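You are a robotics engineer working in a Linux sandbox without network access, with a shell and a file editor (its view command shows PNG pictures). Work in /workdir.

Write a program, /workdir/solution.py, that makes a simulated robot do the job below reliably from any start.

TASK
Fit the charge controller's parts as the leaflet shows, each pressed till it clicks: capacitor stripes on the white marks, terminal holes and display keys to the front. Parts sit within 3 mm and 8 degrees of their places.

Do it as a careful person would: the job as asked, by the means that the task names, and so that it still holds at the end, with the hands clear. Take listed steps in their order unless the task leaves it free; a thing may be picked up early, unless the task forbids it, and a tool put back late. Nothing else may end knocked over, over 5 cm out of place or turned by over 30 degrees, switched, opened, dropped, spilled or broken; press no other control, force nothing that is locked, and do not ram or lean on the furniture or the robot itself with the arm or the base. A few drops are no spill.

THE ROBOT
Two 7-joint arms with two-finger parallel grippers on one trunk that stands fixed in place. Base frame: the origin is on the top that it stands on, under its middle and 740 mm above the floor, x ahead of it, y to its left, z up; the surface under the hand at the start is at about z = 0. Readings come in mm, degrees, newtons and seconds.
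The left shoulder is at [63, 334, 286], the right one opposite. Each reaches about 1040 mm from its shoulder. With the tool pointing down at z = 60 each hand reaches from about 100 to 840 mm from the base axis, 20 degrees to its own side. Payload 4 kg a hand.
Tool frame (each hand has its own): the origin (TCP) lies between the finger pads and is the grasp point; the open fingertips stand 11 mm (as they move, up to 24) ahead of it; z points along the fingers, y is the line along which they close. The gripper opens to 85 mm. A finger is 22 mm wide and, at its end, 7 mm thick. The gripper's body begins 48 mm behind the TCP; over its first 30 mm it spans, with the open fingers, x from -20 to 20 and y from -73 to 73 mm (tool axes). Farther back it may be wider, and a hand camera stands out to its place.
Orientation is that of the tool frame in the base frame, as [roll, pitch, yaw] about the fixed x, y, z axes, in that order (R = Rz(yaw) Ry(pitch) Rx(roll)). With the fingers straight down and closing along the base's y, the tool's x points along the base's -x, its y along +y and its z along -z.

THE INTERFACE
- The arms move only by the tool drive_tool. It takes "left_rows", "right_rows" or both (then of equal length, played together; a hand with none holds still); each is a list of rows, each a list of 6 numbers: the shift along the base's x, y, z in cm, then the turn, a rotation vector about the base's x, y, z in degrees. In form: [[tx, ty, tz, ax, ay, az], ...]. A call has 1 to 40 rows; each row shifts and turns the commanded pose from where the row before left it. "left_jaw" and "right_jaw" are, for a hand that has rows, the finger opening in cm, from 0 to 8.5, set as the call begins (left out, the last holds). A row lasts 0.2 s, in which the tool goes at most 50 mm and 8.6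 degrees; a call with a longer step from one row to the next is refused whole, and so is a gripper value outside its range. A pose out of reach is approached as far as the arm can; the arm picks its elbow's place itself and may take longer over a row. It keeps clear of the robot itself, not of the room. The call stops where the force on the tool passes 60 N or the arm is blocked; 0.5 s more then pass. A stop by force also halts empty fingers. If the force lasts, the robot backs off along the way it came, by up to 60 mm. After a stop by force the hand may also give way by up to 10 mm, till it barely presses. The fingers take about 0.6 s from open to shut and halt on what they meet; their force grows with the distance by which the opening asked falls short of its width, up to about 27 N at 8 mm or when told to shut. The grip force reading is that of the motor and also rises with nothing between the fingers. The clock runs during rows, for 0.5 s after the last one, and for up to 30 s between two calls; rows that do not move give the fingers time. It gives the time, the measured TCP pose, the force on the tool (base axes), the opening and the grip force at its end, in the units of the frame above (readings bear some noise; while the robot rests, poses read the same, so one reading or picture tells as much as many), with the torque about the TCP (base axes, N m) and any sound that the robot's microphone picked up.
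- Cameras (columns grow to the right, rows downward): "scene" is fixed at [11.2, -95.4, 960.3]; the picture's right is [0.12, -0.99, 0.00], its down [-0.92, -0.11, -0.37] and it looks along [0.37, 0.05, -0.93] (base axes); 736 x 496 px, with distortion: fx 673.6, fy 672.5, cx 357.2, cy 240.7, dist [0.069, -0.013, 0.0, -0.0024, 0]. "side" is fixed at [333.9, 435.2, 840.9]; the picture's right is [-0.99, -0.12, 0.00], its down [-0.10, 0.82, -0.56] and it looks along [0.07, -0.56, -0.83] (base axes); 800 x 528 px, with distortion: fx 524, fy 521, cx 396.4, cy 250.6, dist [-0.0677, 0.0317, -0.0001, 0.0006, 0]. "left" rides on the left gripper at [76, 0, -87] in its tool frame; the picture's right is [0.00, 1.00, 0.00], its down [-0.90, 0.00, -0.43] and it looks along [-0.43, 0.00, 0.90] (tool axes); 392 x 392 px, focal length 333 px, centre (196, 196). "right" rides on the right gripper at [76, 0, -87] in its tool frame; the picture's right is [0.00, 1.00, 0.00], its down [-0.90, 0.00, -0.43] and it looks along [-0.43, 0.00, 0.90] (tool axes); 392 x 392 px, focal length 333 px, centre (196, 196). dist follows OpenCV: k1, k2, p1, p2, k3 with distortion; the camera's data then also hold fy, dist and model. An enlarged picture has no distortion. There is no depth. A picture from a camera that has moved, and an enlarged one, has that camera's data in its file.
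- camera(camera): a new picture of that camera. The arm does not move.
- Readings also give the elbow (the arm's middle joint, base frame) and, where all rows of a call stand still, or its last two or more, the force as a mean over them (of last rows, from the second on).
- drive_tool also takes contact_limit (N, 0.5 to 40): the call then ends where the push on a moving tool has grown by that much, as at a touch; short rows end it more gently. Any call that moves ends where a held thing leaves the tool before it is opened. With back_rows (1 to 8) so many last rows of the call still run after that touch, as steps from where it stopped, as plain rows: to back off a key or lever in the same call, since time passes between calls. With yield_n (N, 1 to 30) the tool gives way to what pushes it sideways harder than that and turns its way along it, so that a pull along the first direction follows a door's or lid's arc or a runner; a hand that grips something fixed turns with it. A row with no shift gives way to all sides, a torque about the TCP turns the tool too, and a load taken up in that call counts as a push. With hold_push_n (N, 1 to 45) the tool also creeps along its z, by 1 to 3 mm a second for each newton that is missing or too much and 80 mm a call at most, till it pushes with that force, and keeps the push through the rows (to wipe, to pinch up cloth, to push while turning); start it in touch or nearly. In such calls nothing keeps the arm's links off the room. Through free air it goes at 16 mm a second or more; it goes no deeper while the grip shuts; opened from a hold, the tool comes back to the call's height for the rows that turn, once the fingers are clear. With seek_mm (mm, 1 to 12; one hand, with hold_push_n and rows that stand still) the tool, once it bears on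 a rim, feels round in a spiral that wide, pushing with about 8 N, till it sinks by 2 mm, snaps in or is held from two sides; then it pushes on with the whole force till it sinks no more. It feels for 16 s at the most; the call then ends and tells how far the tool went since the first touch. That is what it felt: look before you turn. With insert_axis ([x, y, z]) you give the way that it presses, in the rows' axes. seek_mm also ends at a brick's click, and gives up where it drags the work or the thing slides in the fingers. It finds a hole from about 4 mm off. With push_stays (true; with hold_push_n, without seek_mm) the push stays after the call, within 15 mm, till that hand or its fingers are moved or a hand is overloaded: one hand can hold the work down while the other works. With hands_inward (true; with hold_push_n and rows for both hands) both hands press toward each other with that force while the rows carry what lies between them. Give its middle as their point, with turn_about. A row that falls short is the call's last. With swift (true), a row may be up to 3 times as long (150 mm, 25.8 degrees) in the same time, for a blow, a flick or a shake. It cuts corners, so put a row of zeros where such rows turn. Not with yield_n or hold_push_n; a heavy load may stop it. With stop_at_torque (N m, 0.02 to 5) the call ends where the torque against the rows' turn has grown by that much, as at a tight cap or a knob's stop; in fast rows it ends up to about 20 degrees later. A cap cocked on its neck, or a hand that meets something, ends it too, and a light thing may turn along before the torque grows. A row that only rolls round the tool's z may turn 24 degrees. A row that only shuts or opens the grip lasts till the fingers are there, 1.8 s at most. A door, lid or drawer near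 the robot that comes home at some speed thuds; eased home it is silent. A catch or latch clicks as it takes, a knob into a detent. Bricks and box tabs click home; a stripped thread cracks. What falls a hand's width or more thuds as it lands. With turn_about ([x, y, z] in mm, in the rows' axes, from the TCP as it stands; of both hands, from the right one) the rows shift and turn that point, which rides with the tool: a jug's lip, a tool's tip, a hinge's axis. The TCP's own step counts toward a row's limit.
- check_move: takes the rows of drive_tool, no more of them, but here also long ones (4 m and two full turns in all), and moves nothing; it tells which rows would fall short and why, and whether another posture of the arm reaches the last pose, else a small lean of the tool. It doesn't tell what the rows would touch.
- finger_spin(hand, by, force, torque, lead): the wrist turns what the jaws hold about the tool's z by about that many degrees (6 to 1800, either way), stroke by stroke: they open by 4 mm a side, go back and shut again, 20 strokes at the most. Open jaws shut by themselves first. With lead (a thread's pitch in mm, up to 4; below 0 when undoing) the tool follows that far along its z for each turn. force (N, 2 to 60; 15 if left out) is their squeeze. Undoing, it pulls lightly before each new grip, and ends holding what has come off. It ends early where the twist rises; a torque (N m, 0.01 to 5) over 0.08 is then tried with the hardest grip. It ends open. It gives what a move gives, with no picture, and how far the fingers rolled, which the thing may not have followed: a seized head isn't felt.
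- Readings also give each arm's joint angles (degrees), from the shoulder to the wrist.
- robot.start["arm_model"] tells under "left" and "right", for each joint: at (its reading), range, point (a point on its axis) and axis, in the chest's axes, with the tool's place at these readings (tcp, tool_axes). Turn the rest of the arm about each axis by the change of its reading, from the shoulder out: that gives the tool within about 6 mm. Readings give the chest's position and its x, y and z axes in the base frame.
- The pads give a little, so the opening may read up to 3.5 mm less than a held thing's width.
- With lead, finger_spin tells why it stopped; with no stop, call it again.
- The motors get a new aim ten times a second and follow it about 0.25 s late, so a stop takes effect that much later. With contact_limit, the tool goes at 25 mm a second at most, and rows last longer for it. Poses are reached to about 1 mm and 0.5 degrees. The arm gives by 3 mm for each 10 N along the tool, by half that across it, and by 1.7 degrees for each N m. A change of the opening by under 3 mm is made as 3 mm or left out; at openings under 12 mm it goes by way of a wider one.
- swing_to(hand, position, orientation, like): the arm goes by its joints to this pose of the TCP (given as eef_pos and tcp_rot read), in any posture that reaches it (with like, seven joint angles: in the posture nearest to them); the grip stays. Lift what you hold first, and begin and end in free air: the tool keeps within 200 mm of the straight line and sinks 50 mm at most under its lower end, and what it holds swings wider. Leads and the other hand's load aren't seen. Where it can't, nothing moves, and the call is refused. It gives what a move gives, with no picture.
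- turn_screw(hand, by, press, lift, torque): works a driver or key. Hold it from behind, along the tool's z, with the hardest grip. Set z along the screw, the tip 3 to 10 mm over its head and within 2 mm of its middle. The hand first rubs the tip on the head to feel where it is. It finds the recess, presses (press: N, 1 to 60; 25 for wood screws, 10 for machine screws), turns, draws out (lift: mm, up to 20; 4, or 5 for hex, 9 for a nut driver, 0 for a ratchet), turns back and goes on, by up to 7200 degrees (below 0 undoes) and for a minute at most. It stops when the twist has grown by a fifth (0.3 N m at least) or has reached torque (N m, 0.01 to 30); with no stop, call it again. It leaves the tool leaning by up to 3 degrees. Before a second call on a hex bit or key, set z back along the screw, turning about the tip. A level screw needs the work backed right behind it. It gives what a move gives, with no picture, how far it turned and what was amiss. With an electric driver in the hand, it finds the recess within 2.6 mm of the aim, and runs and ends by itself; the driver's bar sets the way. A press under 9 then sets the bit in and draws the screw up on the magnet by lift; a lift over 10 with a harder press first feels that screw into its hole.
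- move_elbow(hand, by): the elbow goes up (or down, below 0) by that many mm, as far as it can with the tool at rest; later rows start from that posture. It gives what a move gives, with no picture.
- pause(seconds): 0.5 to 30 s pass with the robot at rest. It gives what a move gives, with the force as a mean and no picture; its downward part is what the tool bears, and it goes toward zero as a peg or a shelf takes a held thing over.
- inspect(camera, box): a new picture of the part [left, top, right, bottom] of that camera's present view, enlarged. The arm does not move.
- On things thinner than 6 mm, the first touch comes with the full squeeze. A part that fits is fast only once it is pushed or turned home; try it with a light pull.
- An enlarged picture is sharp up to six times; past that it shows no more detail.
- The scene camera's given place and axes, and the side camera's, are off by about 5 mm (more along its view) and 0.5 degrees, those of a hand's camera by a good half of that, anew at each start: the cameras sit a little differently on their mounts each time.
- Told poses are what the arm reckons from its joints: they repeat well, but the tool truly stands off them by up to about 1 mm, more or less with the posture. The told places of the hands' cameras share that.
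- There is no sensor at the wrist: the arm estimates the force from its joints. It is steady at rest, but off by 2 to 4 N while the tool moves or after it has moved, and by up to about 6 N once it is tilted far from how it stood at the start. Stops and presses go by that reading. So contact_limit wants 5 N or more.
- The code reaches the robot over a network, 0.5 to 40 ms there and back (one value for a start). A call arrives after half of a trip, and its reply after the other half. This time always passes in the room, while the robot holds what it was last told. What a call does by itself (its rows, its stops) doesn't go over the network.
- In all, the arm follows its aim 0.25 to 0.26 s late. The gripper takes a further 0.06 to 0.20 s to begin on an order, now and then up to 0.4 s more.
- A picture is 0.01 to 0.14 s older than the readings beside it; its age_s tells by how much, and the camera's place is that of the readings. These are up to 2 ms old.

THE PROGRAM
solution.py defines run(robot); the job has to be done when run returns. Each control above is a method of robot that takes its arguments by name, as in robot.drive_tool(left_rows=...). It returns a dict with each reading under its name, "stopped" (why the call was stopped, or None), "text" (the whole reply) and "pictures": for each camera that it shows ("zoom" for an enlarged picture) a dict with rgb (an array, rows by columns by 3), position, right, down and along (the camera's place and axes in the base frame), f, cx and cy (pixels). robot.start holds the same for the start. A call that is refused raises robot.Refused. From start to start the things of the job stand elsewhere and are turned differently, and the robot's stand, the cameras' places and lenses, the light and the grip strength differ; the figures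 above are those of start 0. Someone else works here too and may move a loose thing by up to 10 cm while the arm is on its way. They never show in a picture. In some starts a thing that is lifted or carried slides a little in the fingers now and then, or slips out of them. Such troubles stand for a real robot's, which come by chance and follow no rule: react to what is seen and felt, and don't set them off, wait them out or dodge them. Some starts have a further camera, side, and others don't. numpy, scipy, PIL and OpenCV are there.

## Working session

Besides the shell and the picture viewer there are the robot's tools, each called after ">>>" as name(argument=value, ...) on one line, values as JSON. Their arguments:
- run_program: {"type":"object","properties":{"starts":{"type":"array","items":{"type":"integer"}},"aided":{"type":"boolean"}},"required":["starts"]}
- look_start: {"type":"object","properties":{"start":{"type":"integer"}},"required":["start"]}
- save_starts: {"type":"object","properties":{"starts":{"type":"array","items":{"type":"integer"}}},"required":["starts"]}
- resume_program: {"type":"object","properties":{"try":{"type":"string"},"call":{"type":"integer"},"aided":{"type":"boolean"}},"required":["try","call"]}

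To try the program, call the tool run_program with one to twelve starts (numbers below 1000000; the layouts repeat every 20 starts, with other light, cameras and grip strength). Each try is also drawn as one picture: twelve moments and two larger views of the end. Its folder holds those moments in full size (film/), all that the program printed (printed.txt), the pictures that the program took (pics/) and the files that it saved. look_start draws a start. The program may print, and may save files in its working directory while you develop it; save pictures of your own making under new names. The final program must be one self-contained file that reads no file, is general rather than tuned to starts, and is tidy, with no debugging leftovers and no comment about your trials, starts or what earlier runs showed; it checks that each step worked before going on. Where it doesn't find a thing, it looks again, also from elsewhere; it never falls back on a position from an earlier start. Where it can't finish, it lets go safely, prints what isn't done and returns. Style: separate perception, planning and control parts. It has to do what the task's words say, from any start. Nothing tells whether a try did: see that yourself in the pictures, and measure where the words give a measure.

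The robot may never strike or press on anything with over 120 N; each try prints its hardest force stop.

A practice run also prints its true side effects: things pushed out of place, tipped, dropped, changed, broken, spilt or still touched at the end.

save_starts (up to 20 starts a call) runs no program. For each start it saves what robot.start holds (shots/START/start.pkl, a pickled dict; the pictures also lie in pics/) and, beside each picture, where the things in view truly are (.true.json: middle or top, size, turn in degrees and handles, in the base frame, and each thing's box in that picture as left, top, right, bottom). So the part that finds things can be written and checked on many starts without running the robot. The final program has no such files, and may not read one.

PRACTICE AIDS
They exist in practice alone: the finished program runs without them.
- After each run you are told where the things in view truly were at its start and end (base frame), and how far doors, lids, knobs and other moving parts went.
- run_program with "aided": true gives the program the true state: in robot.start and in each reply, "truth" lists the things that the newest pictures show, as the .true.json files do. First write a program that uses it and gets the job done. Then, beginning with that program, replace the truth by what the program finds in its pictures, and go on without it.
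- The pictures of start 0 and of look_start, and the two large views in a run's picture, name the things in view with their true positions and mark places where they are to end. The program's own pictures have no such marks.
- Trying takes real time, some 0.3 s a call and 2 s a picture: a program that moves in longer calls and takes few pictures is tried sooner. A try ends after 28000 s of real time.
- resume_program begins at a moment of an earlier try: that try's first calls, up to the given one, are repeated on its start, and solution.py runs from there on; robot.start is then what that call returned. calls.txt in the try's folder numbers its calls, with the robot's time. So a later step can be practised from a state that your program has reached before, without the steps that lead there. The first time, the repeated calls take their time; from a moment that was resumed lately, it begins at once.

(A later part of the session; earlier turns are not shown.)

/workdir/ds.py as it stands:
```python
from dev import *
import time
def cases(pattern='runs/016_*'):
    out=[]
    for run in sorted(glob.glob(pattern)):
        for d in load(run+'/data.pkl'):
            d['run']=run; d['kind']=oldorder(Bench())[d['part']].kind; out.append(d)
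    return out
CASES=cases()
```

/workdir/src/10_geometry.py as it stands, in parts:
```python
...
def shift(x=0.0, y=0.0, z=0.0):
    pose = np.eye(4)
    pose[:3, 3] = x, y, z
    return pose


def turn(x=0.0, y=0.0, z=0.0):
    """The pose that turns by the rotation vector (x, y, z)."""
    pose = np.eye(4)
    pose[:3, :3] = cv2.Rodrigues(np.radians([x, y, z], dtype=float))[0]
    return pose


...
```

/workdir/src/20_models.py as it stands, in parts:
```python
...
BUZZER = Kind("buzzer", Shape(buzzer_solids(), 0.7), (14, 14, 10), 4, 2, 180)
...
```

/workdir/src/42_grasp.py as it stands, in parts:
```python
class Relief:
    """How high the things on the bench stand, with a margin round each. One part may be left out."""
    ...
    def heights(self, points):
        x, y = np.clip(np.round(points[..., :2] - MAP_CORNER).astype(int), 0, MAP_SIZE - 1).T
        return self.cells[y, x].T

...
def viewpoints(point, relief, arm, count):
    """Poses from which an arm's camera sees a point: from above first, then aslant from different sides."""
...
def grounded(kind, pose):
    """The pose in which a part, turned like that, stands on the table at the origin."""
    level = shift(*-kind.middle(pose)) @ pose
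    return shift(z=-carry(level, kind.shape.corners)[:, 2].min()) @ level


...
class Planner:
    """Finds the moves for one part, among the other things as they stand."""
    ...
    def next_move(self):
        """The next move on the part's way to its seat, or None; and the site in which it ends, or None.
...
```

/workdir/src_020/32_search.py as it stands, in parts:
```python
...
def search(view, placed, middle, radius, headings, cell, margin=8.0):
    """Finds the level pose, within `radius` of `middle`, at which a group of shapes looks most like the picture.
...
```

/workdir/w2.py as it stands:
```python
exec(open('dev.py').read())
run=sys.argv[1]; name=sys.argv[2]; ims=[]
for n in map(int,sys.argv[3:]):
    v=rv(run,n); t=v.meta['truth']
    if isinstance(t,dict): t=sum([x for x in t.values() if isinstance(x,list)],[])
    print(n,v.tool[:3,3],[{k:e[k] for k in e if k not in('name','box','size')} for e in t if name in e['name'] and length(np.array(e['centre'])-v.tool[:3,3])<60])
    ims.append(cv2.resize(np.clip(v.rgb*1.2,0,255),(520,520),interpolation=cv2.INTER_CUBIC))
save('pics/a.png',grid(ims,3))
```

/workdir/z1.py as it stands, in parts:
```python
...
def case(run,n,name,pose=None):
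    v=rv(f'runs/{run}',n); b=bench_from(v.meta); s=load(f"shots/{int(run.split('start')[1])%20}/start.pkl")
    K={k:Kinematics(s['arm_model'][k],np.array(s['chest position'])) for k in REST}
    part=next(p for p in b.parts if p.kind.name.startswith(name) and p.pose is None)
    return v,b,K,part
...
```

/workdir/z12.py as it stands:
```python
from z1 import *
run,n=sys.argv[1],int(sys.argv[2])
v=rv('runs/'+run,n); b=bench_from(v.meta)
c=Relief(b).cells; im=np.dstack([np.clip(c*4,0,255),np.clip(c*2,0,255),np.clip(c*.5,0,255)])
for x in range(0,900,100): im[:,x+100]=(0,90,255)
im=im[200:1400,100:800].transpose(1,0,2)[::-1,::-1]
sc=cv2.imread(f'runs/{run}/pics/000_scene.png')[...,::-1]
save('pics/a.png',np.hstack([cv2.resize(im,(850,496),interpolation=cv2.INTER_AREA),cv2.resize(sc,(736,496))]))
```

```bash
cd /workdir; grep -n "TROUBLE\|INJECT\|=====\|^plan\|^loose\|^sighting\|^fixture" runs/022_start78/log.txt | cut -c1-150 | head -70
```

```text
4:fixture board [-5.4   0.09 -0.13 -0.   -0.01  1.65] 0.94
19:fixture left tray [-10.21   3.05  -0.    -0.01   0.     0.97] 0.83
35:fixture right tray [-0.42  7.92  0.04 -0.01  0.01  0.51] 0.75
36:===== red fuse
37:plan board right 0.00 0.02 5.00 17.00 [295.29 -65.28  40.02]
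49:INJECT red fuse [ 331.06 -346.06   87.79]
54:TROUBLE it slipped out of the fingers
60:fixture board [-0.07  0.07  0.02  0.01  0.01 -0.42] 0.96
63:fixture left tray [-0.46  0.04 -0.   -0.01 -0.01 -0.04] 0.79
68:fixture right tray [ 0.06 -0.29  0.02  0.    0.    0.02] 0.79
77:loose [ 330.59 -346.24   17.45] 2.19 114.41 0.62 0.75 0.59 0.44 0.04
78:plan board right 0.00 0.01 5.00 17.00 [295.3  -64.9   40.03]
110:===== yellow fuse
114:plan board left 5.00 5.00 5.00 17.00 [295.61 -93.62  39.78]
127:INJECT yellow fuse [281.36  34.7  124.35]
131:TROUBLE it slipped out of the fingers
137:fixture right tray [ 0.12 -0.05 -0.01  0.   -0.   -0.05] 0.79
143:fixture board [ 0.5   0.01  0.24  0.   -0.   -0.37] 0.94
146:fixture left tray [-0.06 -0.32  0.   -0.    0.    0.  ] 0.81
149:sighting [282.65 -31.96  39.7 ]
159:loose [282.42 -31.22  36.21] 178.77 -90.12 0.88 0.92 0.68 0.45 0.03
162:plan None right 30.00 60.00 1.20 17.28 [453.99 160.42   9.5 ]
178:TROUBLE it slipped out of the fingers
186:fixture right tray [-0.04  0.14  0.01 -0.    0.    0.01] 0.79
191:fixture board [-0.25  0.08 -0.02 -0.    0.   -0.01] 0.94
194:fixture left tray [ 0.16  0.17  0.    0.   -0.   -0.  ] 0.77
197:sighting [458.09 163.24   9.37]
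207:loose [458.65 165.65   9.55] 90.92 91.46 0.84 0.99 0.77 0.47 0.04
208:plan None left 5.00 4.08 5.00 17.03 [150.62 -47.02   9.5 ]
232:fixture right tray [-0.03 -0.26 -0.02 -0.    0.01  0.02] 0.79
238:fixture board [ 0.18 -0.05  0.01  0.    0.    0.04] 0.94
241:fixture left tray [ 0.04 -0.25 -0.    0.   -0.    0.01] 0.80
245:sighting [153.08 -45.68   9.65]
254:loose [155.92 -42.97   9.59] 89.95 138.41 0.84 1.00 0.84 0.64 0.03
255:plan board left 60.00 29.96 5.00 17.10 [295.44 -93.81  40.02]
292:===== buzzer
295:plan board right 0.00 0.03 13.98 26.00 [ 295.5  -117.67   29.96]
308:INJECT buzzer [ 304.92 -234.49  124.89]
312:TROUBLE it slipped out of the fingers
318:fixture board [ 0.44 -0.04  0.07  0.    0.   -0.03] 0.93
321:fixture left tray [-0.17 -0.2  -0.01 -0.    0.   -0.02] 0.78
326:fixture right tray [-0.32  0.18  0.01  0.   -0.   -0.01] 0.76
329:sighting [ 313.88 -231.74   10.04]
340:loose [ 317.   -229.55    6.68] 90.97 112.60 0.63 0.99 0.57 0.61 0.11
341:plan None right 5.00 10.55 13.99 26.00 [ 152.46 -109.05    6.87]
365:fixture board [-0.07  0.05 -0.02  0.   -0.   -0.06] 0.94
368:fixture left tray [ 0.03  0.59 -0.    0.   -0.    0.05] 0.81
373:fixture right tray [ 0.32 -0.01 -0.01 -0.   -0.   -0.02] 0.78
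377:sighting [ 152.54 -111.42   10.15]
386:loose [ 155.74 -114.      6.88] 88.17 36.59 0.71 1.00 0.78 0.71 0.11
387:plan right tray right 65.00 23.17 13.98 25.88 [ 310.06 -301.9    12.05]
397:TROUBLE it is not between the fingers
404:fixture board [-0.07 -0.1   0.02  0.    0.    0.05] 0.93
407:fixture left tray [-0.08 -0.27  0.01  0.    0.   -0.04] 0.79
412:fixture right tray [-0.19  0.03  0.01 -0.01  0.    0.05] 0.79
416:sighting [  38.12 -129.89   10.14]
419:sighting [ 41.05 -23.04  11.14]
424:sighting [37.65  2.75  8.58]
432:sighting [  39.16 -130.54    9.87]
433:sighting [ 42.82 -20.93  11.25]
434:sighting [-30.03 -38.88   5.99]
440:sighting [  39.12 -129.11    9.72]
441:sighting [ 37.87 -25.69  11.83]
445:sighting [44.84 -6.63  7.13]
452:loose [44.32 -5.68  1.42] 121.80 -96.94 0.12 1.00 0.06 0.52 0.09
453:sighting [44.92  5.85  7.2 ]
456:sighting [ 296.72 -166.02   11.49]
467:loose [ 280.4  -168.19    6.54] 42.06 -95.04 0.25 0.68 -0.01 0.24 0.76
468:sighting [295.92  -6.35  51.07]
480:loose [297.98  -6.97  41.56] 127.27 155.27 0.36 0.97 0.16 0.52 0.76
```

```bash
cd /workdir; export OMP_NUM_THREADS=1 OPENBLAS_NUM_THREADS=1; sed -n '193,205p;232,248p;308,320p;347,361p;505,517p;544,560p' runs/022_start82/log.txt | cut -c1-190; sed -n '386,397p' runs/022_start78/log.txt | cut -c1-190
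```

```text
loose [ 317.21 -136.77   34.9 ] 176.43 135.55 0.72 0.98 0.55 0.67 0.11
plan None right 15.00 15.00 7.22 16.69 [188.47 -43.05  10.41]
   #144 365.2 r [316.2, -107.5, 135.3] [179.9, 15.0, 90.0] F[-0.1, -0.6, -0.8] op 85.2/0.0 E-199.0 SWING to [ 316.1 -107.7  135.6] like [ 50.  26.   0. 111.  12.  55.  32.] got [ 48.  26.  -
   #145 366.9 r [316.2, -107.5, 135.4] [179.9, 15.0, 90.0] F[-0.1, -0.6, -0.8] op 16.8/0.1 E-199.0 {'right_jaw': 1.6690631144396613}  
   #146 inspect right aim-cam [-0.14 -0.1  -0.52 -0.04 -0.1  -0.07] bias [ 1.    0.58 -0.36]
above [ 0.02 -0.17  0.3   0.    0.   -0.1 ] 0.77
   #147 369.6 r [315.5, -126.9, 97.4] [179.9, 15.0, 90.0] F[-0.7, 0.7, 0.9] op 16.8/0.0 E-185.1 {'contact_limit': 15}  
   #148 371.9 r [315.8, -127.6, 62.6] [179.9, 15.0, 90.0] F[0.7, 0.3, 2.2] op 16.8/0.0 E-163.1 {'contact_limit': 8}  
   #149 inspect right aim-cam [-0.28  0.42  0.01 -0.03 -0.07 -0.08] bias [ 1.03  0.58 -0.49]
at [-0.08 -0.2   0.01  0.    0.   -0.02] 0.77
   #150 373.5 r [316.1, -127.1, 63.7] [179.9, 15.0, 89.9] F[-1.0, -0.5, 4.3] op 1.5/24.0 E-163.1 {'right_jaw': 0.0}  
   #151 374.8 r [316.0, -127.1, 62.9] [179.9, 15.0, 89.9] F[0.0, -0.9, 1.1] op 16.8/0.0 E-163.1 {'right_jaw': 1.6690631144396613}  
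TROUBLE the fingers did not get hold of it
loose [ 316.43 -136.33   35.3 ] 178.98 84.67 0.76 0.99 0.55 0.65 0.12
   #174 468.3 r [298.4, -350.7, 220.7] [-179.9, 0.1, -90.0] F[1.1, 1.8, -2.0] op 84.8/0.1 E-335.9 SWING to [ 299.  -350.7  220.4] like [ -4.  -3.  -0. 127.   0.  56. -86.] got [  2.  -3.   8
plan None left 0.00 60.00 13.97 16.44 [190.02 -73.67  10.92]
   #175 469.9 l [300.2, 319.2, 341.0] [180.0, 0.0, -90.1] F[1.5, 1.5, -0.6] op 85.2/0.0 E346.0   
   #176 476.8 l [311.9, 80.2, 336.3] [176.8, -9.4, -10.2] F[1.1, 1.9, 0.6] op 85.2/0.1 E335.9 SWING to [312.1  80.4 336.2] like [ 48.  -0.  -0. 102.   3.  68. -39.] got [ 35.  -0. -12. 102. 
   #177 482.2 l [324.4, -156.3, 330.5] [164.5, 13.0, 67.6] F[2.2, -0.1, 0.3] op 85.2/0.1 E211.0 SWING to [ 324.6 -156.8  330.4] like [  61.   19.    0.   82.    0.   59. -131.] got [  61.   
   #178 483.7 l [316.9, -134.7, 138.2] [-180.0, 0.0, 69.8] F[1.3, 0.2, 1.0] op 85.2/0.1 E101.0 SWING to [ 317.  -134.7  138.5] like [  61.   39.    0.   82.    0.   59. -131.] got [  61.   3
   #179 485.4 l [316.8, -134.6, 138.1] [-180.0, 0.0, 69.8] F[1.4, 0.2, 0.9] op 16.0/0.1 E101.1 {'left_jaw': 1.6443936684707814}  
   #180 inspect left aim-cam [-0.68  0.41 -0.25 -0.06 -0.04 -0.07] bias [ 0.45  1.22 -0.84]
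above [-0.03  0.25  0.18 -0.   -0.    0.02] 0.76
   #181 488.0 l [317.2, -134.5, 98.2] [-180.0, 0.0, 69.8] F[1.4, 0.5, 0.6] op 16.0/0.2 E86.0 {'contact_limit': 15}  
   #182 490.3 l [317.2, -134.7, 62.6] [-180.0, 0.0, 69.8] F[0.7, 0.5, 0.5] op 16.0/0.0 E70.9 {'contact_limit': 8}  
   #183 inspect left aim-cam [-0.31  0.42 -0.03 -0.06 -0.08 -0.06] bias [ 0.42  1.41 -0.9 ]
at [-0.38  0.07  0.95  0.   -0.   -0.02] 0.68
   #184 491.9 l [317.3, -135.3, 64.7] [179.9, 0.1, 69.7] F[0.3, 0.9, 4.2] op 1.5/23.6 E72.1 {'left_jaw': 0.0}  
   #185 493.4 l [317.2, -135.0, 63.1] [179.9, 0.1, 69.7] F[0.6, 0.7, 0.7] op 16.0/0.1 E71.0 {'left_jaw': 1.6443936684707814}  
TROUBLE the fingers did not get hold of it
loose [ 316.51 -136.44   34.98] 176.06 -106.15 0.78 0.98 0.54 0.67 0.12
plan None right 15.00 18.58 13.98 19.12 [188.42 -42.8   10.01]
   #233 690.8 r [316.1, -104.1, 131.9] [179.9, 14.8, 88.8] F[0.6, -1.6, -0.8] op 84.8/0.0 E-192.9 SWING to [ 316.2 -103.9  131.8] like [ 50.  27.  -0. 110.  11.  55.  31.] got [ 49.  26.  -1
   #234 692.3 r [316.0, -104.0, 131.9] [179.9, 14.8, 88.8] F[0.6, -1.7, -0.9] op 19.2/0.1 E-192.9 {'right_jaw': 1.912332521379478}  
   #235 inspect right aim-cam [-0.28 -0.19 -0.22 -0.05 -0.03 -0.03] bias [ 1.04  0.64 -0.33]
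above [ 0.1   0.08  0.36 -0.   -0.   -0.03] 0.78
   #236 694.9 r [315.5, -123.4, 93.8] [179.9, 14.8, 88.8] F[0.3, 1.1, 0.6] op 19.2/0.1 E-181.0 {'contact_limit': 15}  
   #237 697.4 r [315.4, -123.6, 58.9] [179.9, 14.9, 88.8] F[0.9, 1.1, 1.0] op 19.2/0.1 E-158.9 {'contact_limit': 8}  
   #238 inspect right aim-cam [-0.1   0.05 -0.18 -0.05 -0.12 -0.03] bias [ 1.09  0.7  -0.4 ]
at [ 0.19 -0.07  0.05 -0.   -0.   -0.04] 0.73
   #239 699.0 r [316.5, -121.8, 62.4] [179.7, 14.7, 88.8] F[1.0, 2.1, 6.5] op 1.5/23.9 E-160.9 {'right_jaw': 0.0}  
   #240 700.8 r [316.6, -121.7, 62.4] [179.7, 14.6, 88.8] F[1.0, 0.9, -0.7] op 18.9/0.1 E-160.9 {'right_jaw': 1.912332521379478}  
TROUBLE the fingers did not get hold of it
loose [ 315.88 -136.24   34.9 ] 179.05 66.03 0.76 1.01 0.59 0.67 0.11
   #263 794.1 r [298.9, -351.0, 220.7] [-179.9, 0.2, -90.1] F[-0.2, 1.3, -1.1] op 84.8/0.1 E-337.1 SWING to [ 298.9 -350.6  220.4] like [ -4.  -3.  -0. 127.   0.  56. -86.] got [  5.  -3.  1
plan None left 0.00 0.38 13.97 19.03 [188.61 -42.85  10.  ]
   #264 797.2 l [306.3, 90.3, 179.8] [-179.4, 0.9, -87.0] F[0.3, 0.3, 0.0] op 85.2/0.1 E261.1 SWING to [306.2  91.2 180.1] like [ 45.  15.   0. 116.   1.  50.  41.] got [ 43.  15.  -2. 116. 
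   #265 799.3 l [314.6, -128.9, 137.4] [179.9, 0.0, -84.2] F[0.3, -0.3, 0.0] op 85.2/0.0 E107.1 SWING to [ 314.5 -128.6  138.1] like [61. 39. -0. 84. -0. 58. 23.] got [60. 38. -2. 84.  1. 57
   #266 801.0 l [314.7, -128.7, 138.1] [179.9, -0.1, -84.1] F[0.6, -0.5, 0.0] op 18.9/0.0 E107.9 {'left_jaw': 1.9030316473744684}  
   #267 inspect left aim-cam [-0.15 -0.18  0.2   0.04  0.16 -0.09] bias [ 0.45  1.34 -0.86]
above [ 0.13  0.01  0.    0.    0.   -0.08] 0.78
   #268 803.5 l [314.6, -128.4, 97.7] [179.9, 0.0, -84.1] F[0.8, 0.6, 0.3] op 18.9/0.0 E93.0 {'contact_limit': 15}  
   #269 806.1 l [314.6, -128.4, 62.9] [179.9, -0.1, -84.1] F[0.9, -0.3, 1.9] op 18.9/0.1 E79.1 {'contact_limit': 8}  
   #270 inspect left aim-cam [-0.05 -0.43  0.18  0.01  0.18 -0.06] bias [ 0.41  1.3  -0.81]
at [ 0.01  0.01 -0.07  0.    0.   -0.21] 0.77
   #271 807.7 l [314.9, -130.9, 67.9] [180.0, -0.5, -84.2] F[0.4, -1.9, 8.0] op 0.0/25.2 E81.0 {'left_jaw': 0.0}  
   #272 809.4 l [314.9, -130.9, 68.1] [180.0, -0.6, -84.2] F[0.3, -0.4, 0.4] op 18.9/0.1 E81.0 {'left_jaw': 1.9030316473744684}  
TROUBLE the fingers did not get hold of it
loose [ 337.25 -146.55   36.32] 90.88 68.59 0.73 0.74 0.70 0.72 0.19
plan None right 15.00 15.00 10.26 32.50 [185.52 -38.72   7.15]
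   #385 1203.4 r [337.0, -113.7, 135.5] [179.8, 14.9, 90.1] F[0.3, -0.7, -1.5] op 85.2/0.0 E-197.8 SWING to [ 336.9 -113.4  135.4] like [ 47.  27.  -0. 109.  12.  56.  35.] got [ 46.  26.  -
   #386 1205.5 r [337.0, -113.8, 135.6] [179.8, 14.8, 90.1] F[0.4, -0.6, -1.5] op 32.8/0.2 E-197.8 {'right_jaw': 3.2495830792941534}  
   #387 inspect right aim-cam [-0.24  0.11 -0.37 -0.02 -0.03  0.  ] bias [ 0.96  0.59 -0.39]
above [-0.1  -0.28 -0.2  -0.23  0.23 -0.  ] 0.80
   #388 1208.2 r [336.2, -132.7, 97.7] [179.8, 14.9, 90.1] F[-0.4, -1.1, 0.0] op 32.8/0.1 E-187.1 {'contact_limit': 15}  
   #389 1210.5 r [336.3, -133.4, 62.8] [179.8, 14.9, 90.1] F[0.9, -0.9, 1.3] op 32.8/0.0 E-167.0 {'contact_limit': 8}  
   #390 inspect right aim-cam [-0.22  0.07 -0.05 -0.02 -0.12  0.01] bias [ 0.93  0.63 -0.5 ]
at [ 0.1  -0.61  0.24 -0.44  0.44 -0.01] 0.69
   #391 1212.3 r [335.9, -132.2, 64.7] [179.8, 14.8, 90.2] F[-1.9, 0.8, 4.3] op 0.0/25.3 E-167.9 {'right_jaw': 0.0}  
   #392 1214.3 r [335.9, -132.1, 65.1] [179.8, 14.9, 90.1] F[0.1, 0.0, -0.7] op 32.8/0.1 E-167.0 {'right_jaw': 3.2495830792941534}  
TROUBLE the fingers did not get hold of it
loose [ 338.65 -144.15   36.47] 91.41 -115.36 0.66 0.83 0.71 0.72 0.16
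   #415 1285.2 r [298.5, -351.2, 220.8] [-179.8, 0.1, -89.9] F[1.6, 0.6, -1.4] op 85.2/0.0 E-336.0 SWING to [ 299.  -350.6  220.4] like [ -4.  -3.  -0. 127.   0.  56. -86.] got [  1.  -3.   
plan None left 5.00 4.90 10.00 23.19 [ 151.91 -144.6     6.87]
   #416 1286.7 l [299.1, 318.2, 340.7] [-179.9, -0.3, -90.0] F[1.3, -0.5, 0.1] op 85.2/0.0 E340.2   
   #417 1288.7 l [404.8, 115.3, 348.0] [-169.7, -5.3, -104.9] F[1.6, 0.6, 0.8] op 85.2/0.1 E318.0 SWING to [404.6 115.7 347.9] like [30.  5.  1. 95. -3. 69. 76.] got [29.  5. -2. 95. -2. 69.
   #418 1290.7 l [348.9, -159.1, 338.4] [-162.2, -14.2, -120.6] F[2.9, -1.1, -0.5] op 85.2/0.1 E216.0 SWING to [ 349.2 -159.   338.4] like [57. 19. -0. 81. -5. 57. 63.] got [55. 20. -2. 81. 
   #419 1292.2 l [341.5, -139.1, 141.4] [180.0, -5.0, -117.6] F[0.0, -1.2, -0.9] op 85.2/0.1 E115.0 SWING to [ 341.5 -139.1  141.3] like [57. 39. -0. 81. -5. 57. 63.] got [55. 39. -2. 82. -4
   #420 1293.9 l [341.5, -139.0, 141.1] [-180.0, -5.0, -117.5] F[-0.2, -1.3, -1.0] op 23.6/0.0 E115.0 {'left_jaw': 2.319377264990786}  
   #421 inspect left aim-cam [-0.43 -0.1   0.1   0.05  0.15 -0.08] bias [ 0.49  1.35 -0.79]
above [-0.07 -0.12  0.18  0.52 -0.35 -0.02] 0.87
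   #422 1296.5 l [338.3, -144.8, 101.6] [180.0, -5.0, -117.0] F[0.7, -0.3, 0.3] op 23.6/0.1 E98.1 {'contact_limit': 15}  
   #423 1299.0 l [338.3, -144.7, 66.0] [180.0, -4.9, -117.0] F[0.8, 0.0, 0.5] op 23.6/0.1 E85.1 {'contact_limit': 8}  
   #424 inspect left aim-cam [-0.18 -0.11 -0.09  0.07  0.07 -0.07] bias [ 0.42  1.27 -0.75]
at [ 0.54 -0.23 -0.03 -0.16  0.11  0.  ] 0.76
   #425 1300.7 l [338.2, -145.2, 67.8] [180.0, -5.0, -117.0] F[1.2, 0.7, 3.6] op 0.0/21.3 E85.9 {'left_jaw': 0.0}  
   #426 1302.0 l [339.1, -144.9, 65.9] [180.0, -5.0, -117.0] F[1.6, 0.6, 0.0] op 22.8/0.2 E85.0 {'left_jaw': 2.319377264990786}  
TROUBLE the fingers did not get hold of it
loose [ 155.74 -114.      6.88] 88.17 36.59 0.71 1.00 0.78 0.71 0.11
plan right tray right 65.00 23.17 13.98 25.88 [ 310.06 -301.9    12.05]
   #301 769.4 r [198.4, -131.6, 141.0] [127.9, -1.6, -89.4] F[-1.6, 1.5, 3.2] op 84.7/0.0 E-198.9 SWING to [ 198.3 -131.5  140.9] like [  29.   42.   -0.  108.  -21.   80. -106.] got [  30. 
   #302 772.4 r [209.4, -186.1, 125.7] [-179.6, -65.3, 126.9] F[-1.1, -0.1, 4.4] op 84.7/0.0 E-197.0 SWING to [ 209.  -186.   125.9] like [  23.   63.   52.  129.  -50.   99. -150.] got [  2
   #303 773.9 r [209.4, -186.1, 125.6] [-179.6, -65.3, 126.9] F[-1.1, -0.2, 4.5] op 25.5/0.1 E-197.0 {'right_jaw': 2.5877849092935152}  
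   #304 inspect right aim-cam [-0.61  0.5  -0.15 -0.13  0.07 -0.  ] bias [ 0.97  0.2  -0.95]
above [ 0.28 -0.05 -0.81 -0.21  0.78  0.03] 0.92
   #305 778.8 r [167.5, -130.8, 57.1] [179.7, -64.9, 128.0] F[0.3, -0.7, 5.2] op 25.5/0.1 E-150.0 {'contact_limit': 15}  
   #306 781.3 r [167.6, -131.3, 22.0] [179.7, -64.9, 128.0] F[-1.3, 0.1, 4.3] op 25.5/0.0 E-147.0 {'contact_limit': 8}  
   #307 inspect right aim-cam [-0.33  0.03 -0.31 -0.08  0.04 -0.02] bias [ 0.82  0.2  -0.83]
at [ 0.56 -2.02 -1.53 -0.02  0.06  0.  ] 0.00
TROUBLE it is not between the fingers
```

```bash
cd /workdir; export OMP_NUM_THREADS=1 OPENBLAS_NUM_THREADS=1; python3 w2.py runs/022_start82 buzzer 180 183 270 387 390 424; cp pics/a.png pics/b.png; python3 w2.py runs/022_start78 buzzer 304 307
```

```text
180 [ 317.11 -132.61  137.02] []
183 [ 317.33 -132.85   61.67] []
270 [ 314.58 -127.19   62.28] [{'centre': [315.0, -137.0, 37.0], 'yaw': -110.0, 'tilt': 180, 'foot_top_z': [30.0, 45.0]}]
387 [ 337.85 -113.07  134.78] []
390 [ 337.16 -132.57   62.2 ] [{'centre': [334.0, -146.0, 37.0], 'yaw': -112.0, 'tilt': 90, 'foot_top_z': [27.0, 47.0]}]
424 [ 338.54 -143.55   65.18] [{'centre': [336.0, -144.0, 37.0], 'yaw': -118.0, 'tilt': 90, 'foot_top_z': [27.0, 47.0]}]
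304 [ 209.74 -185.89  125.14] []
307 [ 168.13 -130.79   21.34] []
```

View /workdir/pics/b.png

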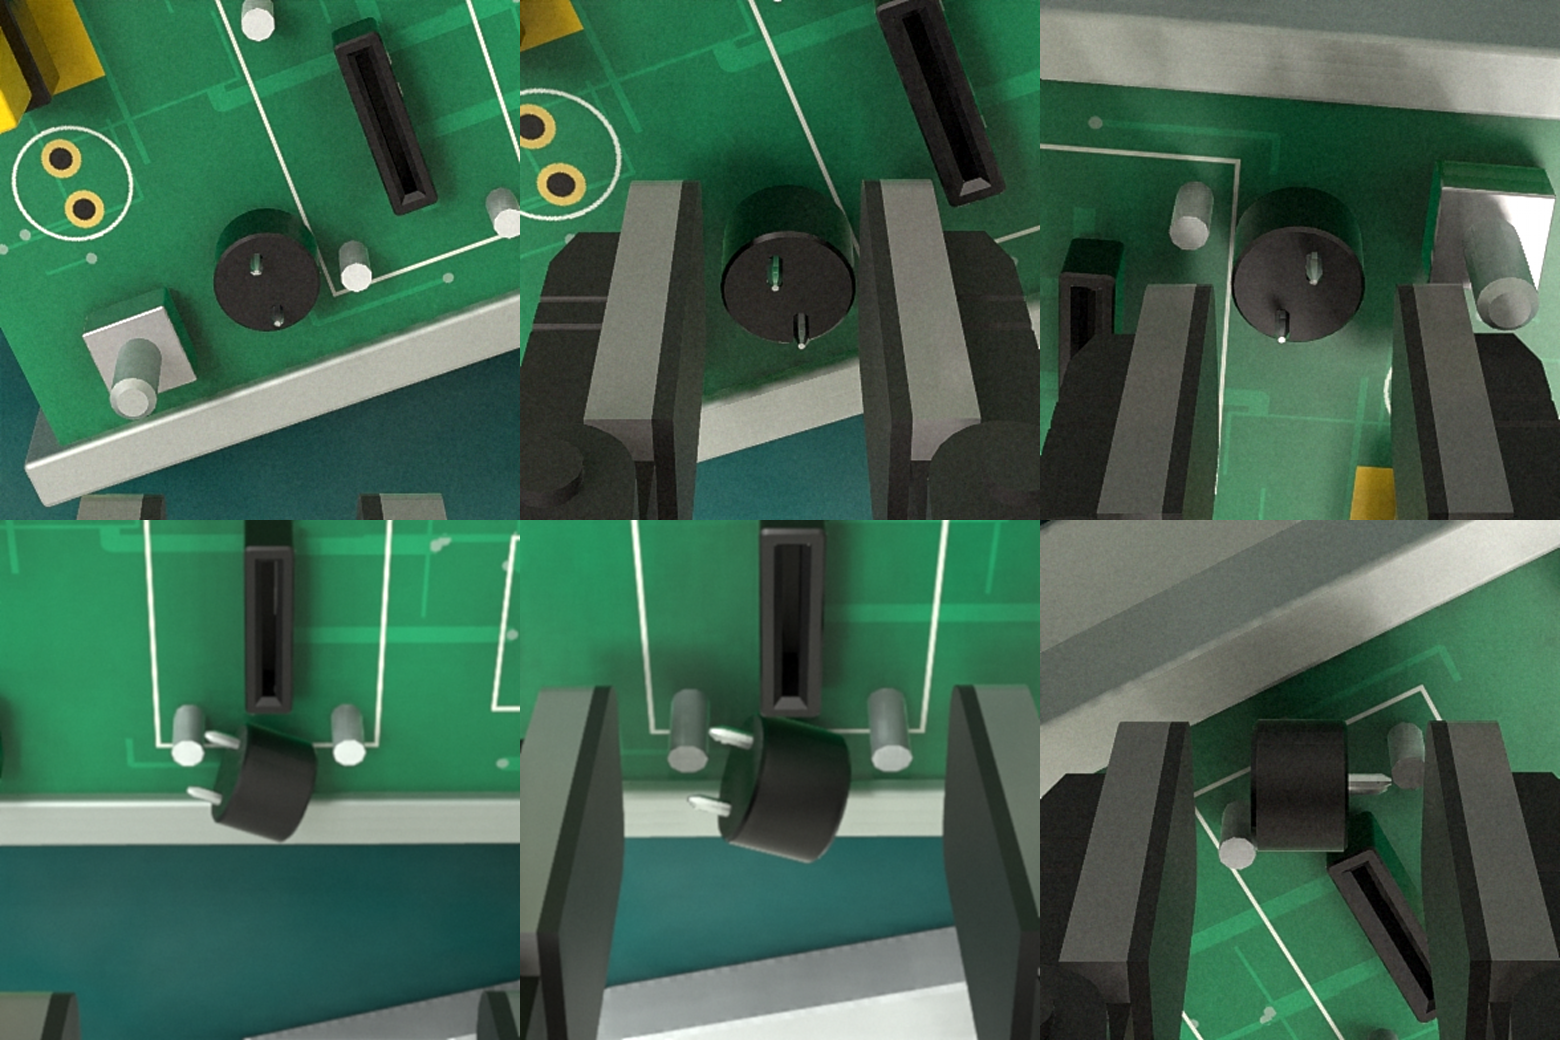

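View /workdir/pics/a.png

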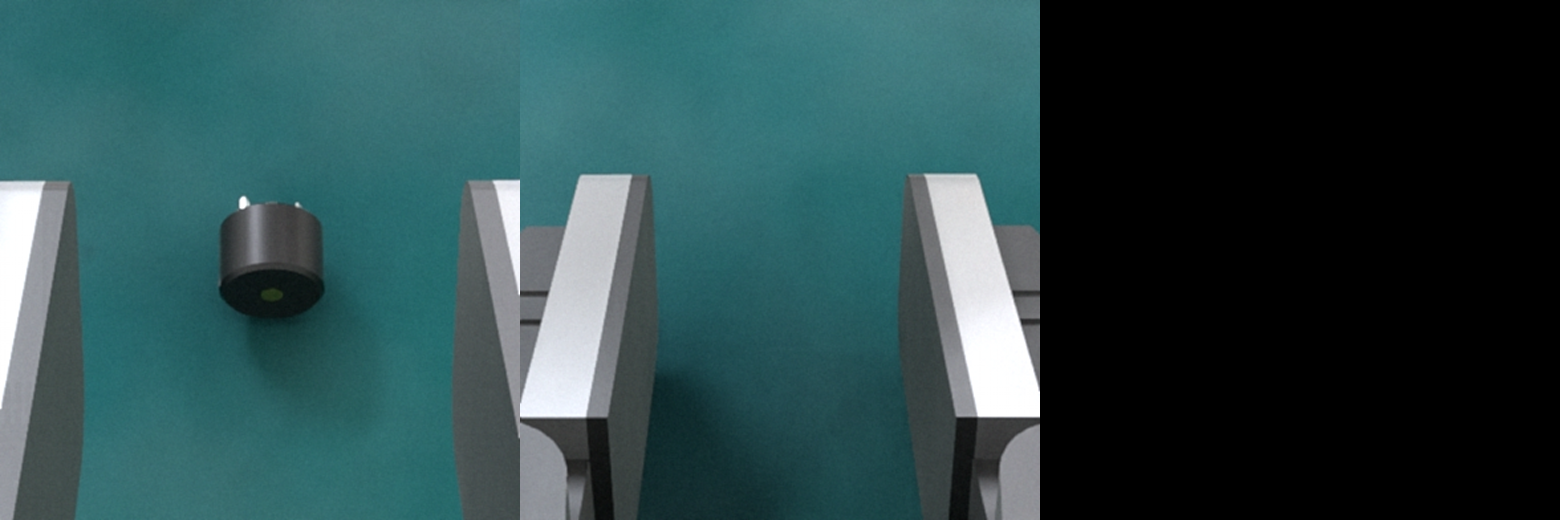

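```bash
cd /workdir; cat > d1.py <<'E'
import glob,re
for f in sorted(glob.glob('runs/0[12]*/log.txt')):
    L=open(f).read().split('\n'); name=''; inj=-99; plan=''
    for i,l in enumerate(L):
        if l.startswith('====='): name=l[6:]
        if l.startswith('plan'): plan=l[5:16]; pi=i
        if l.startswith('INJECT'): inj=i
        if 'TROUBLE' in l and 'slipped' in l and i-inj>8 and not plan.startswith('None'):
            prev=[x for x in L[max(0,i-4):i] if x.startswith('   #')][-2:]
            g=lambda x:re.search(r'\[.*?\]',x).group(0)
            nx=[]
            for x in L[i:i+400]:
                if x.startswith('loose'): nx=[x]
                if x.startswith('plan'): break
            print(f[5:16],name[:9],plan,[g(x) for x in prev],'SW' if 'SWING' in prev[-1] else '',nx and nx[0][6:40])
E
python3 d1.py; grep -A9 "===== buzzer" runs/022_start80/log.txt | tail -1 | cut -c1-100;  grep -h "right_jaw': 0.0\|left_jaw': 0.0" runs/022_start80/log.txt | grep -o "op [0-9./]*" | tr '\n' ' '
```

```text
015_start29 yellow fu  ['[327.9, 202.2, 39.2]', '[328.1, 202.0, 49.3]']  []
015_start29 menu knob  ['[284.0, -373.2, 126.4]', '[310.1, -280.4, 124.4]'] SW []
015_start30 red fuse  ['[307.7, -314.5, 126.4]', '[297.1, -68.5, 127.0]'] SW []
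015_start32 grey term  ['[401.0, 205.2, 126.1]', '[330.9, 35.9, 125.7]'] SW []
015_start5/ capacitor  ['[371.2, 196.4, 125.5]', '[380.1, 171.9, 126.0]'] SW []
017_start54 display m board right ['[300.4, -352.7, 49.5]', '[299.6, -352.4, 126.3]']  [ 332.41 -345.4    17.18] 179.43 -
017_start57 capacitor board left  ['[193.3, 27.0, 125.4]', '[193.4, 27.0, 90.3]']  [215.2   33.79   8.65] 90.69 -73.6
017_start57 capacitor left tray r ['[183.5, -53.5, 245.1]']  [ 221.88 -119.79    8.13] 89.66 -1
019_start59 capacitor board right ['[459.8, -294.5, 126.9]', '[413.5, -102.9, 126.5]'] SW [ 411.48 -126.2    15.87] 39.08 -9
019_start59 capacitor board right ['[460.3, -294.1, 127.2]', '[432.8, -143.3, 126.5]'] SW [ 428.67 -123.91    7.73] 90.30 -1
019_start66 yellow fu board left  ['[338.5, 191.2, 38.9]', '[338.5, 191.5, 48.9]']  [385.92 128.27  31.18] 91.55 81.57
020_start73 display m board right ['[356.6, -123.7, 71.9]', '[359.5, -125.7, 71.7]']  [ 355.67 -119.86   39.49] 26.85 -8
020_start77 yellow fu left tray l ['[381.9, 173.0, 57.9]']  [357.15 185.3   14.56] 91.73 -92.8
022_start85 red fuse board right ['[239.6, -287.6, 42.1]', '[239.8, -287.9, 51.1]']  [ 240.34 -294.83   18.06] 1.67 -89
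022_start85 grey term board left  ['[315.9, 198.4, 125.2]', '[314.3, 46.9, 126.6]'] SW [318.13  58.39  18.79] 1.63 -90.56
022_start88 buzzer right tray  ['[260.3, -228.6, 188.5]', '[252.2, -248.3, 159.9]'] SW [ 285.16 -268.33   18.69] 89.98 -8
022_start88 buzzer right tray  ['[287.7, -269.7, 124.5]', '[287.1, -269.8, 54.0]']  [ 263.38 -212.96    6.31] 92.16 -1
022_start88 buzzer board right ['[272.7, -259.8, 125.8]', '[298.2, -140.1, 125.7]'] SW [ 320.33 -185.85    6.4 ] 89.81 -1
022_start88 display m board right ['[338.8, -128.6, 75.5]', '[337.8, -117.3, 81.8]']  [341.   -85.35  41.51] 12.85 -98.2
022_start89 ring chok board right ['[316.4, -260.2, 125.9]', '[335.4, -207.3, 126.9]'] SW [ 344.53 -193.12    5.53] 95.10 15
   #96 214.7 r [361.7, -232.3, 73.6] [-180.0, 0.2, 90.6] F[1.1, -0.2, 1.5] op 25.9/0.0 E-282.0 {'con
op 5.2/29.7 op 5.2/29.2 op 14.0/32.0 op 40.0/31.7 op 13.1/31.9 op 13.1/31.5 op 13.1/30.9 op 16.7/31.4 op 12.8/31.4 op 13.1/31.6 op 9.2/31.5 op 18.0/31.9 op 18.0/31.5 op 18.0/32.2 op 18.0/32.1 op 18.0/31.3 
```

```bash
cd /workdir; export OMP_NUM_THREADS=1 OPENBLAS_NUM_THREADS=1; cat z1.py; cat x4.py; python3 z12.py 022_start78 451
```

```text
from x4 import *
def case(run,n,name,pose=None):
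    v=rv(f'runs/{run}',n); b=bench_from(v.meta); s=load(f"shots/{int(run.split('start')[1])%20}/start.pkl")
    K={k:Kinematics(s['arm_model'][k],np.array(s['chest position'])) for k in REST}
    part=next(p for p in b.parts if p.kind.name.startswith(name) and p.pose is None)
    return v,b,K,part
def refit(run,ns,name,point):
    v,b,K,part=case(run,ns[-1],name); vs=[rv(f'runs/{run}',n) for n in ns]
    f=find_loose(vs,Album(part.kind),np.array(point,float),b.things(),b.sites_for(part)); return b,K,part,f
from dev import *
import time
from multiprocessing import Pool
from ds import CASES
POSES=load('poses016.pkl')
def world(i):
    d=CASES[i]; v=rv(d['run'],d['close'][0]); b=bench_from(v.meta); s=load(f"shots/{int(d['run'][-2:])%20}/start.pkl")
    K={k:Kinematics(s['arm_model'][k],np.array(s['chest position'])) for k in REST}
    part=b.parts[d['part']]; part.site,part.loose=None,POSES[i]
    b.parts=[next(p for p in b.parts if p.kind is k and tuple(p.seat.place[:3,3])==pl) for k,pl in LEAFLET]
    for p in b.parts:
        if p is part: return b,K,part
        p.site=p.seat
def pitch(t): return np.degrees(np.arctan2(t[2,0],-t[2,2]))
def chain(b,K,part):
    out=f"{part.kind.name[:6]} t{lean(part.pose):.0f} z{part.kind.middle(part.pose)[2]:.0f}:"; t=time.time()
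    for step in range(7):
        P=Planner(b,part,K); plan,st=P.next_move(); fx=st and st.fixture
        if plan is None: out+=' NONE'; break
        s=max(P.strain(plan.side,part.pose@plan.grasp.tool),P.strain(plan.side,plan.goal@inverse(plan.grasp.held)))
        out+=f" {pitch(part.pose@plan.grasp.tool):.0f}>{pitch(plan.goal@inverse(plan.grasp.held)):.0f}"+('B' if fx is b.board else 'S' if fx else 'T')+('!' if s>12 else '')
        if fx is b.board: break
        if fx: part.site=st
        else: part.site,part.loose=None,shift(*part.kind.middle(plan.goal)[:2])@toppled(part.kind,plan.goal)
    else: out+=' LOOP'
    return out+f' {time.time()-t:.0f}s'
def one(i):
    if POSES[i] is None: return None
    return f'{i} '+chain(*world(i))
if __name__=='__main__':
    cv2.setNumThreads(1)
    ids=list(map(int,sys.argv[1:])) or range(96)
    with Pool(2) as P:
      for k,r in enumerate(filter(None,P.imap(one,ids,1))): print(f"{r:46}",end="\n" if k%3==2 else "",flush=True)
```

View /workdir/pics/a.png

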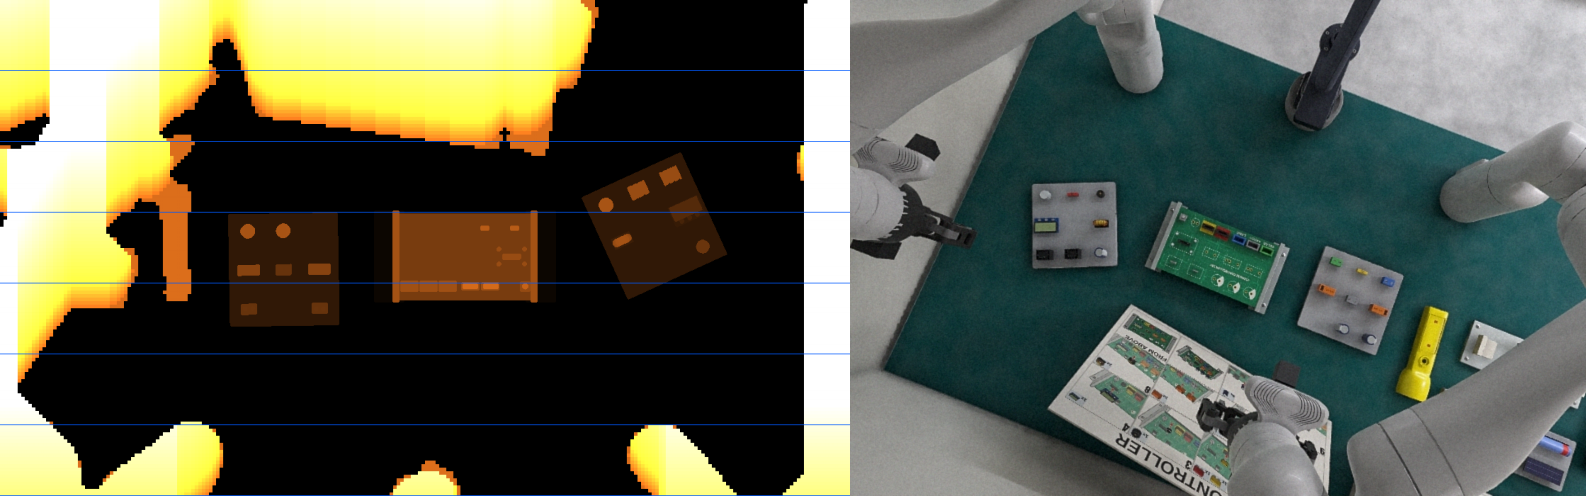

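```bash
cd /workdir; export OMP_NUM_THREADS=1 OPENBLAS_NUM_THREADS=1; cat > c1.py <<'E'
from z1 import *
v,b,K,part=case('022_start78',451,'buzzer')
R=Relief(b)
def cell(p):
    x,y=p; pt=np.array([x,y,7.])
    if R.heights(pt[None])[0]>0: return '  .  '
    n=[len(viewpoints(pt,R,K[s],4)) for s in ('left','right')]
    part.site=None; part.loose=shift(x,y)@grounded(BUZZER,turn(z=40)@turn(x=90))
    plan,_=Planner(b,part,K).next_move()
    return f" {n[0]}{n[1]}{plan.side[0] if plan else '-'} "
ys=range(480,-481,-80)
if __name__=='__main__':
  print('    ',''.join(f'{y:5d}' for y in ys))
  with Pool(2) as P:
    for x in (640,560,470,200,140,100,60,20,-20): print(f'{x:4d}',''.join(P.map(cell,[(x,y) for y in ys],1)),flush=True)
E
time python3 c1.py
```

```text
       480  400  320  240  160   80    0  -80 -160 -240 -320 -400 -480
 640   .    .    .    .    .    .    .    .    .   14r  04r  14r  14r 
 560   .    .    .    .    .    .    .    .    .   34r  34r  14r  14r 
 470   .    .   44l  44l  44l  44l  44r  44l  44l  44r  44r  34r  24r 
 200  21-  23r  44l  44l  44l  44l  44l  44l  44r  44r  44r  33r  23r 
 140  11-  11r  21r  34l  44l  44l  44l  44r  44r  44r  33l  12l  11r 
 100  01-  01-   .   23l  44l  44l  44l  44l  44l  32r  12l  11-  10- 
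  60  00-  00-   .   22-  23-  33-  33-  33-  32-  12-   .   00-  00- 
  20  00-   .    .   11-  11-  11-   .   11-  11-  01-   .    .   00- 
 -20   .    .    .   10-  00-  00-   .   00-  00-  01-  01-   .   00- 
real	6m54.068s
user	12m35.102s
sys	0m0.518s
```

```bash
cd /workdir; grep -B6 "way up" runs/022_start85/log.txt | cut -c1-260; grep -h REFUSED runs/022_start8[568]/log.txt | sed 's/.*\] \[.*\] //' | cut -c1-150 | sed 's/[0-9]\+/N/g' | sort | uniq -c | sort -rn | head; grep -h REFUSED runs/022_start8[568]/log.txt | cut -c1-130 | awk 'NR%4==0'
```

```text
   #36 inspect right aim-cam [-0.11 -0.38  0.03 -0.08  0.11 -0.04] bias [ 0.45 -0.53 -0.72]
at [-0.03  0.16  0.    0.    0.   -0.05] 0.92
   #37 98.7 r [239.6, -287.6, 42.1] [-179.8, 29.9, 90.9] F[-0.1, 1.1, -0.3] op 5.1/36.7 E-137.0 {'right_jaw': 0.0}  
   #38 99.8 r [239.8, -287.9, 51.1] [-179.8, 29.9, 90.9] F[0.0, 1.5, -1.0] op 0.0/30.2 E-148.9   
TROUBLE it slipped out of the fingers
   #39 100.8 r [240.1, -287.0, 54.6] [-179.8, 29.9, 91.0] F[-0.8, 2.2, -1.0] op 0.0/30.6 E-152.2  stopped in row 1 (right hand): the held thing left the tool; the commanded pose is now the measured one 
TROUBLE the arm was stopped on its way up
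     36 it found no way there; nothing moved
REFUSED [ 33.1  17.8  -1.   92.4 117.1 -74.5 -75.3] [ 52.58  15.73  -0.5   94.16  79.88 -15.16   0.73] it found no way there; noth
REFUSED [ 29.2   7.5   0.  116.7  82.2 -54.3  -2.3] [ 50.63  23.08   0.   106.31  62.43  -5.06  37.23] it found no way there; noth
REFUSED [  47.7   29.    78.8  127.6  -31.5  117.6 -174.7] [  44.47   14.53   52.53  125.08  -17.79   97.83 -112.14] it found no w
REFUSED [  46.4   28.8   77.3  126.7  -31.8  117.7 -174.9] [  43.61   14.4    51.53  124.48  -17.99   97.9  -112.27] it found no w
REFUSED [  46.4   31.9   74.   131.6  -37.4  117.6 -175.2] [  44.92   14.63   49.33  130.75  -18.41   94.93 -107.87] it found no w
REFUSED [  44.1   31.9   72.3  130.4  -37.1  117.9 -174.7] [  43.38   14.63   48.2   129.95  -18.21   95.13 -107.54] it found no w
REFUSED [  30.3   40.1   64.6  125.1  -34.8  117.1 -165.8] [  34.18   33.43   43.07  126.42  -16.67   94.6  -101.6 ] it found no w
REFUSED [  45.2   31.6   72.   130.6  -37.2  117.5 -175.2] [  41.61   14.59   48.    129.15  -20.56   95.29 -109.76] it found no w
REFUSED [  43.4   31.5   70.6  129.3  -36.9  117.6 -175.6] [  40.41   14.52   47.07  128.28  -20.36   95.35 -110.03] it found no w
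```

```bash
cd /workdir; grep -c "TROUBLE" runs/022*/log.txt | tr '\n' ' '; echo; grep -h TROUBLE runs/022_start{79,80,81,83,84,85,86,88,89}/log.txt | sort | uniq -c; for s in 79 80 81 83 84 85 86 88 89; do grep -B12 "not between\|turned in" runs/022_start$s/log.txt | grep "^plan\|^above\|^at\|^hand\|^loose\|TROUBLE\|inspect" | cut -c1-100 | sed "s/^/$s /" | grep -v inspect; done
```

```text
runs/022_start78/log.txt:5 runs/022_start79/log.txt:1 runs/022_start80/log.txt:0 runs/022_start81/log.txt:0 runs/022_start82/log.txt:24 runs/022_start83/log.txt:0 runs/022_start84/log.txt:8 runs/022_start85/log.txt:9 runs/022_start86/log.txt:5 runs/022_start87/log.txt:45 runs/022_start88/log.txt:16 runs/022_start89/log.txt:2 
      1 TROUBLE it does not stand in its seat
      1 TROUBLE it has turned in the fingers
      3 TROUBLE it is not between the fingers
     31 TROUBLE it slipped out of the fingers
      1 TROUBLE the arm was stopped on its way
      1 TROUBLE the arm was stopped on its way up
      3 TROUBLE the fingers met something
79 at [-0.18  0.2   0.48  0.    0.    0.03] 0.84
79 hand [ 0.   -0.    0.02  0.    0.   -0.  ] 0.10
79 TROUBLE it has turned in the fingers
84 loose [382.54  69.82   8.79] 72.66 -25.91 0.69 0.93 0.80 0.84 0.17
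84 plan None left 15.00 2.29 20.00 32.18 [183.11  54.8    6.5 ]
84 above [-0.18  0.26 -0.7   0.01  1.11  0.35] 0.77
84 at [ 0.04  1.36 -0.4   0.    0.26  0.08] 0.17
84 TROUBLE it is not between the fingers
85 plan board right 15.00 14.98 16.60 28.60 [ 295.84 -142.01   40.3 ]
85 above [-0.23 -0.01 -0.16  0.   -0.    0.01] 0.91
85 at [ 0.51  0.49  1.    0.   -0.   -0.  ] 0.13
85 TROUBLE it is not between the fingers
88 loose [315.72 105.68  26.69] 1.24 90.76 0.82 1.00 0.82 0.65 0.12
88 plan board left 0.00 0.24 13.01 25.30 [296.81  20.14  40.01]
88 above [-0.22  0.12 -0.04 -0.   -0.01  0.31] 0.96
88 at [-0.12  0.01 -0.29  0.    0.   -0.03] 0.03
88 TROUBLE it is not between the fingers
```

```bash
cd /workdir; export OMP_NUM_THREADS=1 OPENBLAS_NUM_THREADS=1; for s in 79 84 85 88; do grep -B8 "not between\|turned in" runs/022_start$s/log.txt | grep  "inspect\|camera" | cut -c1-20 | tr '\n' ' '; grep -A40 "not between\|turned in" runs/022_start$s/log.txt | grep -m1 "^loose"; done; grep -B9 "stopped on its way$" runs/022_start84/log.txt | cut -c1-200 | tail -4; grep -h -B3 "met something" runs/022_start{84,85,86,88,89}/log.txt | cut -c1-230
```

```text
   #209 camera right    #210 inspect righ loose [191.04 -39.03   7.43] 1.22 85.80 0.86 1.00 0.69 0.82 0.07
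   #176 inspect left    #179 inspect left loose [299.5   79.96   6.6 ] 89.75 -0.77 0.77 1.00 0.60 0.87 0.09
   #317 inspect righ    #320 inspect righ loose [ 241.81 -345.69   19.96] 14.44 2.28 0.02 0.99 0.05 0.69 0.74
   #1124 inspect lef    #1127 inspect lef loose [357.82 151.54  18.65] 91.64 99.59 0.64 1.00 0.56 0.63 0.08
sighting [ -32.33 -439.93    0.31]
   #565 1428.1 r [226.1, -273.7, 340.4] [-179.9, -5.1, 45.2] F[-0.9, -1.9, -1.1] op 85.2/0.0 E-378.0   {'head pan, tilt': [-9.9, 60.7]}
   #566 1430.5 r [213.2, -426.0, 394.9] [175.6, -28.2, 37.7] F[-0.8, -1.2, -0.8] op 85.2/0.1 E-381.0 SWING to [  99.6 -555.2  355.7] like [  2. -58.  71. 110.   2.  82.  89.] got [ 10. -40.  36. 114. 
TROUBLE the arm was stopped on its way
above [-0.04  0.13  0.1   0.   -0.   -0.  ] 0.88
   #205 424.9 l [317.3, 58.6, 74.6] [-180.0, -0.1, -90.7] F[-0.2, -0.9, 1.8] op 25.7/0.0 E185.0 {'contact_limit': 15}  
   #206 426.7 l [317.7, 58.2, 55.7] [-180.0, -0.1, -90.7] F[-0.3, 0.8, 2.2] op 25.7/0.1 E174.0 {'contact_limit': 8} stopped in row 7 (left hand): the force on the tool changed by as much as was asked; the commanded pose now li 
TROUBLE the fingers met something
--
above [-0.15 -0.06  0.03 -0.02  0.02  0.61] 0.80
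   #240 523.3 l [317.7, 59.0, 75.6] [179.9, -4.9, -90.7] F[0.0, -1.0, 1.4] op 25.9/0.1 E203.0 {'contact_limit': 15}  
   #241 525.1 l [317.4, 59.3, 55.1] [179.9, -4.9, -90.7] F[0.8, 1.0, 3.0] op 25.9/0.0 E192.0 {'contact_limit': 8} stopped in row 7 (left hand): the force on the tool changed by as much as was asked; the commanded pose now li 
TROUBLE the fingers met something
--
above [-0.07  0.93  0.59 -1.11  0.21  0.01] 0.95
   #567 1511.0 r [170.0, -133.1, 53.8] [179.9, -69.9, 129.7] F[-0.8, 0.5, 2.7] op 25.5/0.0 E-154.0 {'contact_limit': 15}  
   #568 1513.2 r [169.8, -132.5, 20.4] [179.8, -69.9, 129.8] F[0.7, 1.2, 4.0] op 25.5/0.0 E-154.0 {'contact_limit': 8} stopped in row 9 (right hand): the force on the tool changed by as much as was asked; the commanded pose now l 
TROUBLE the fingers met something
```

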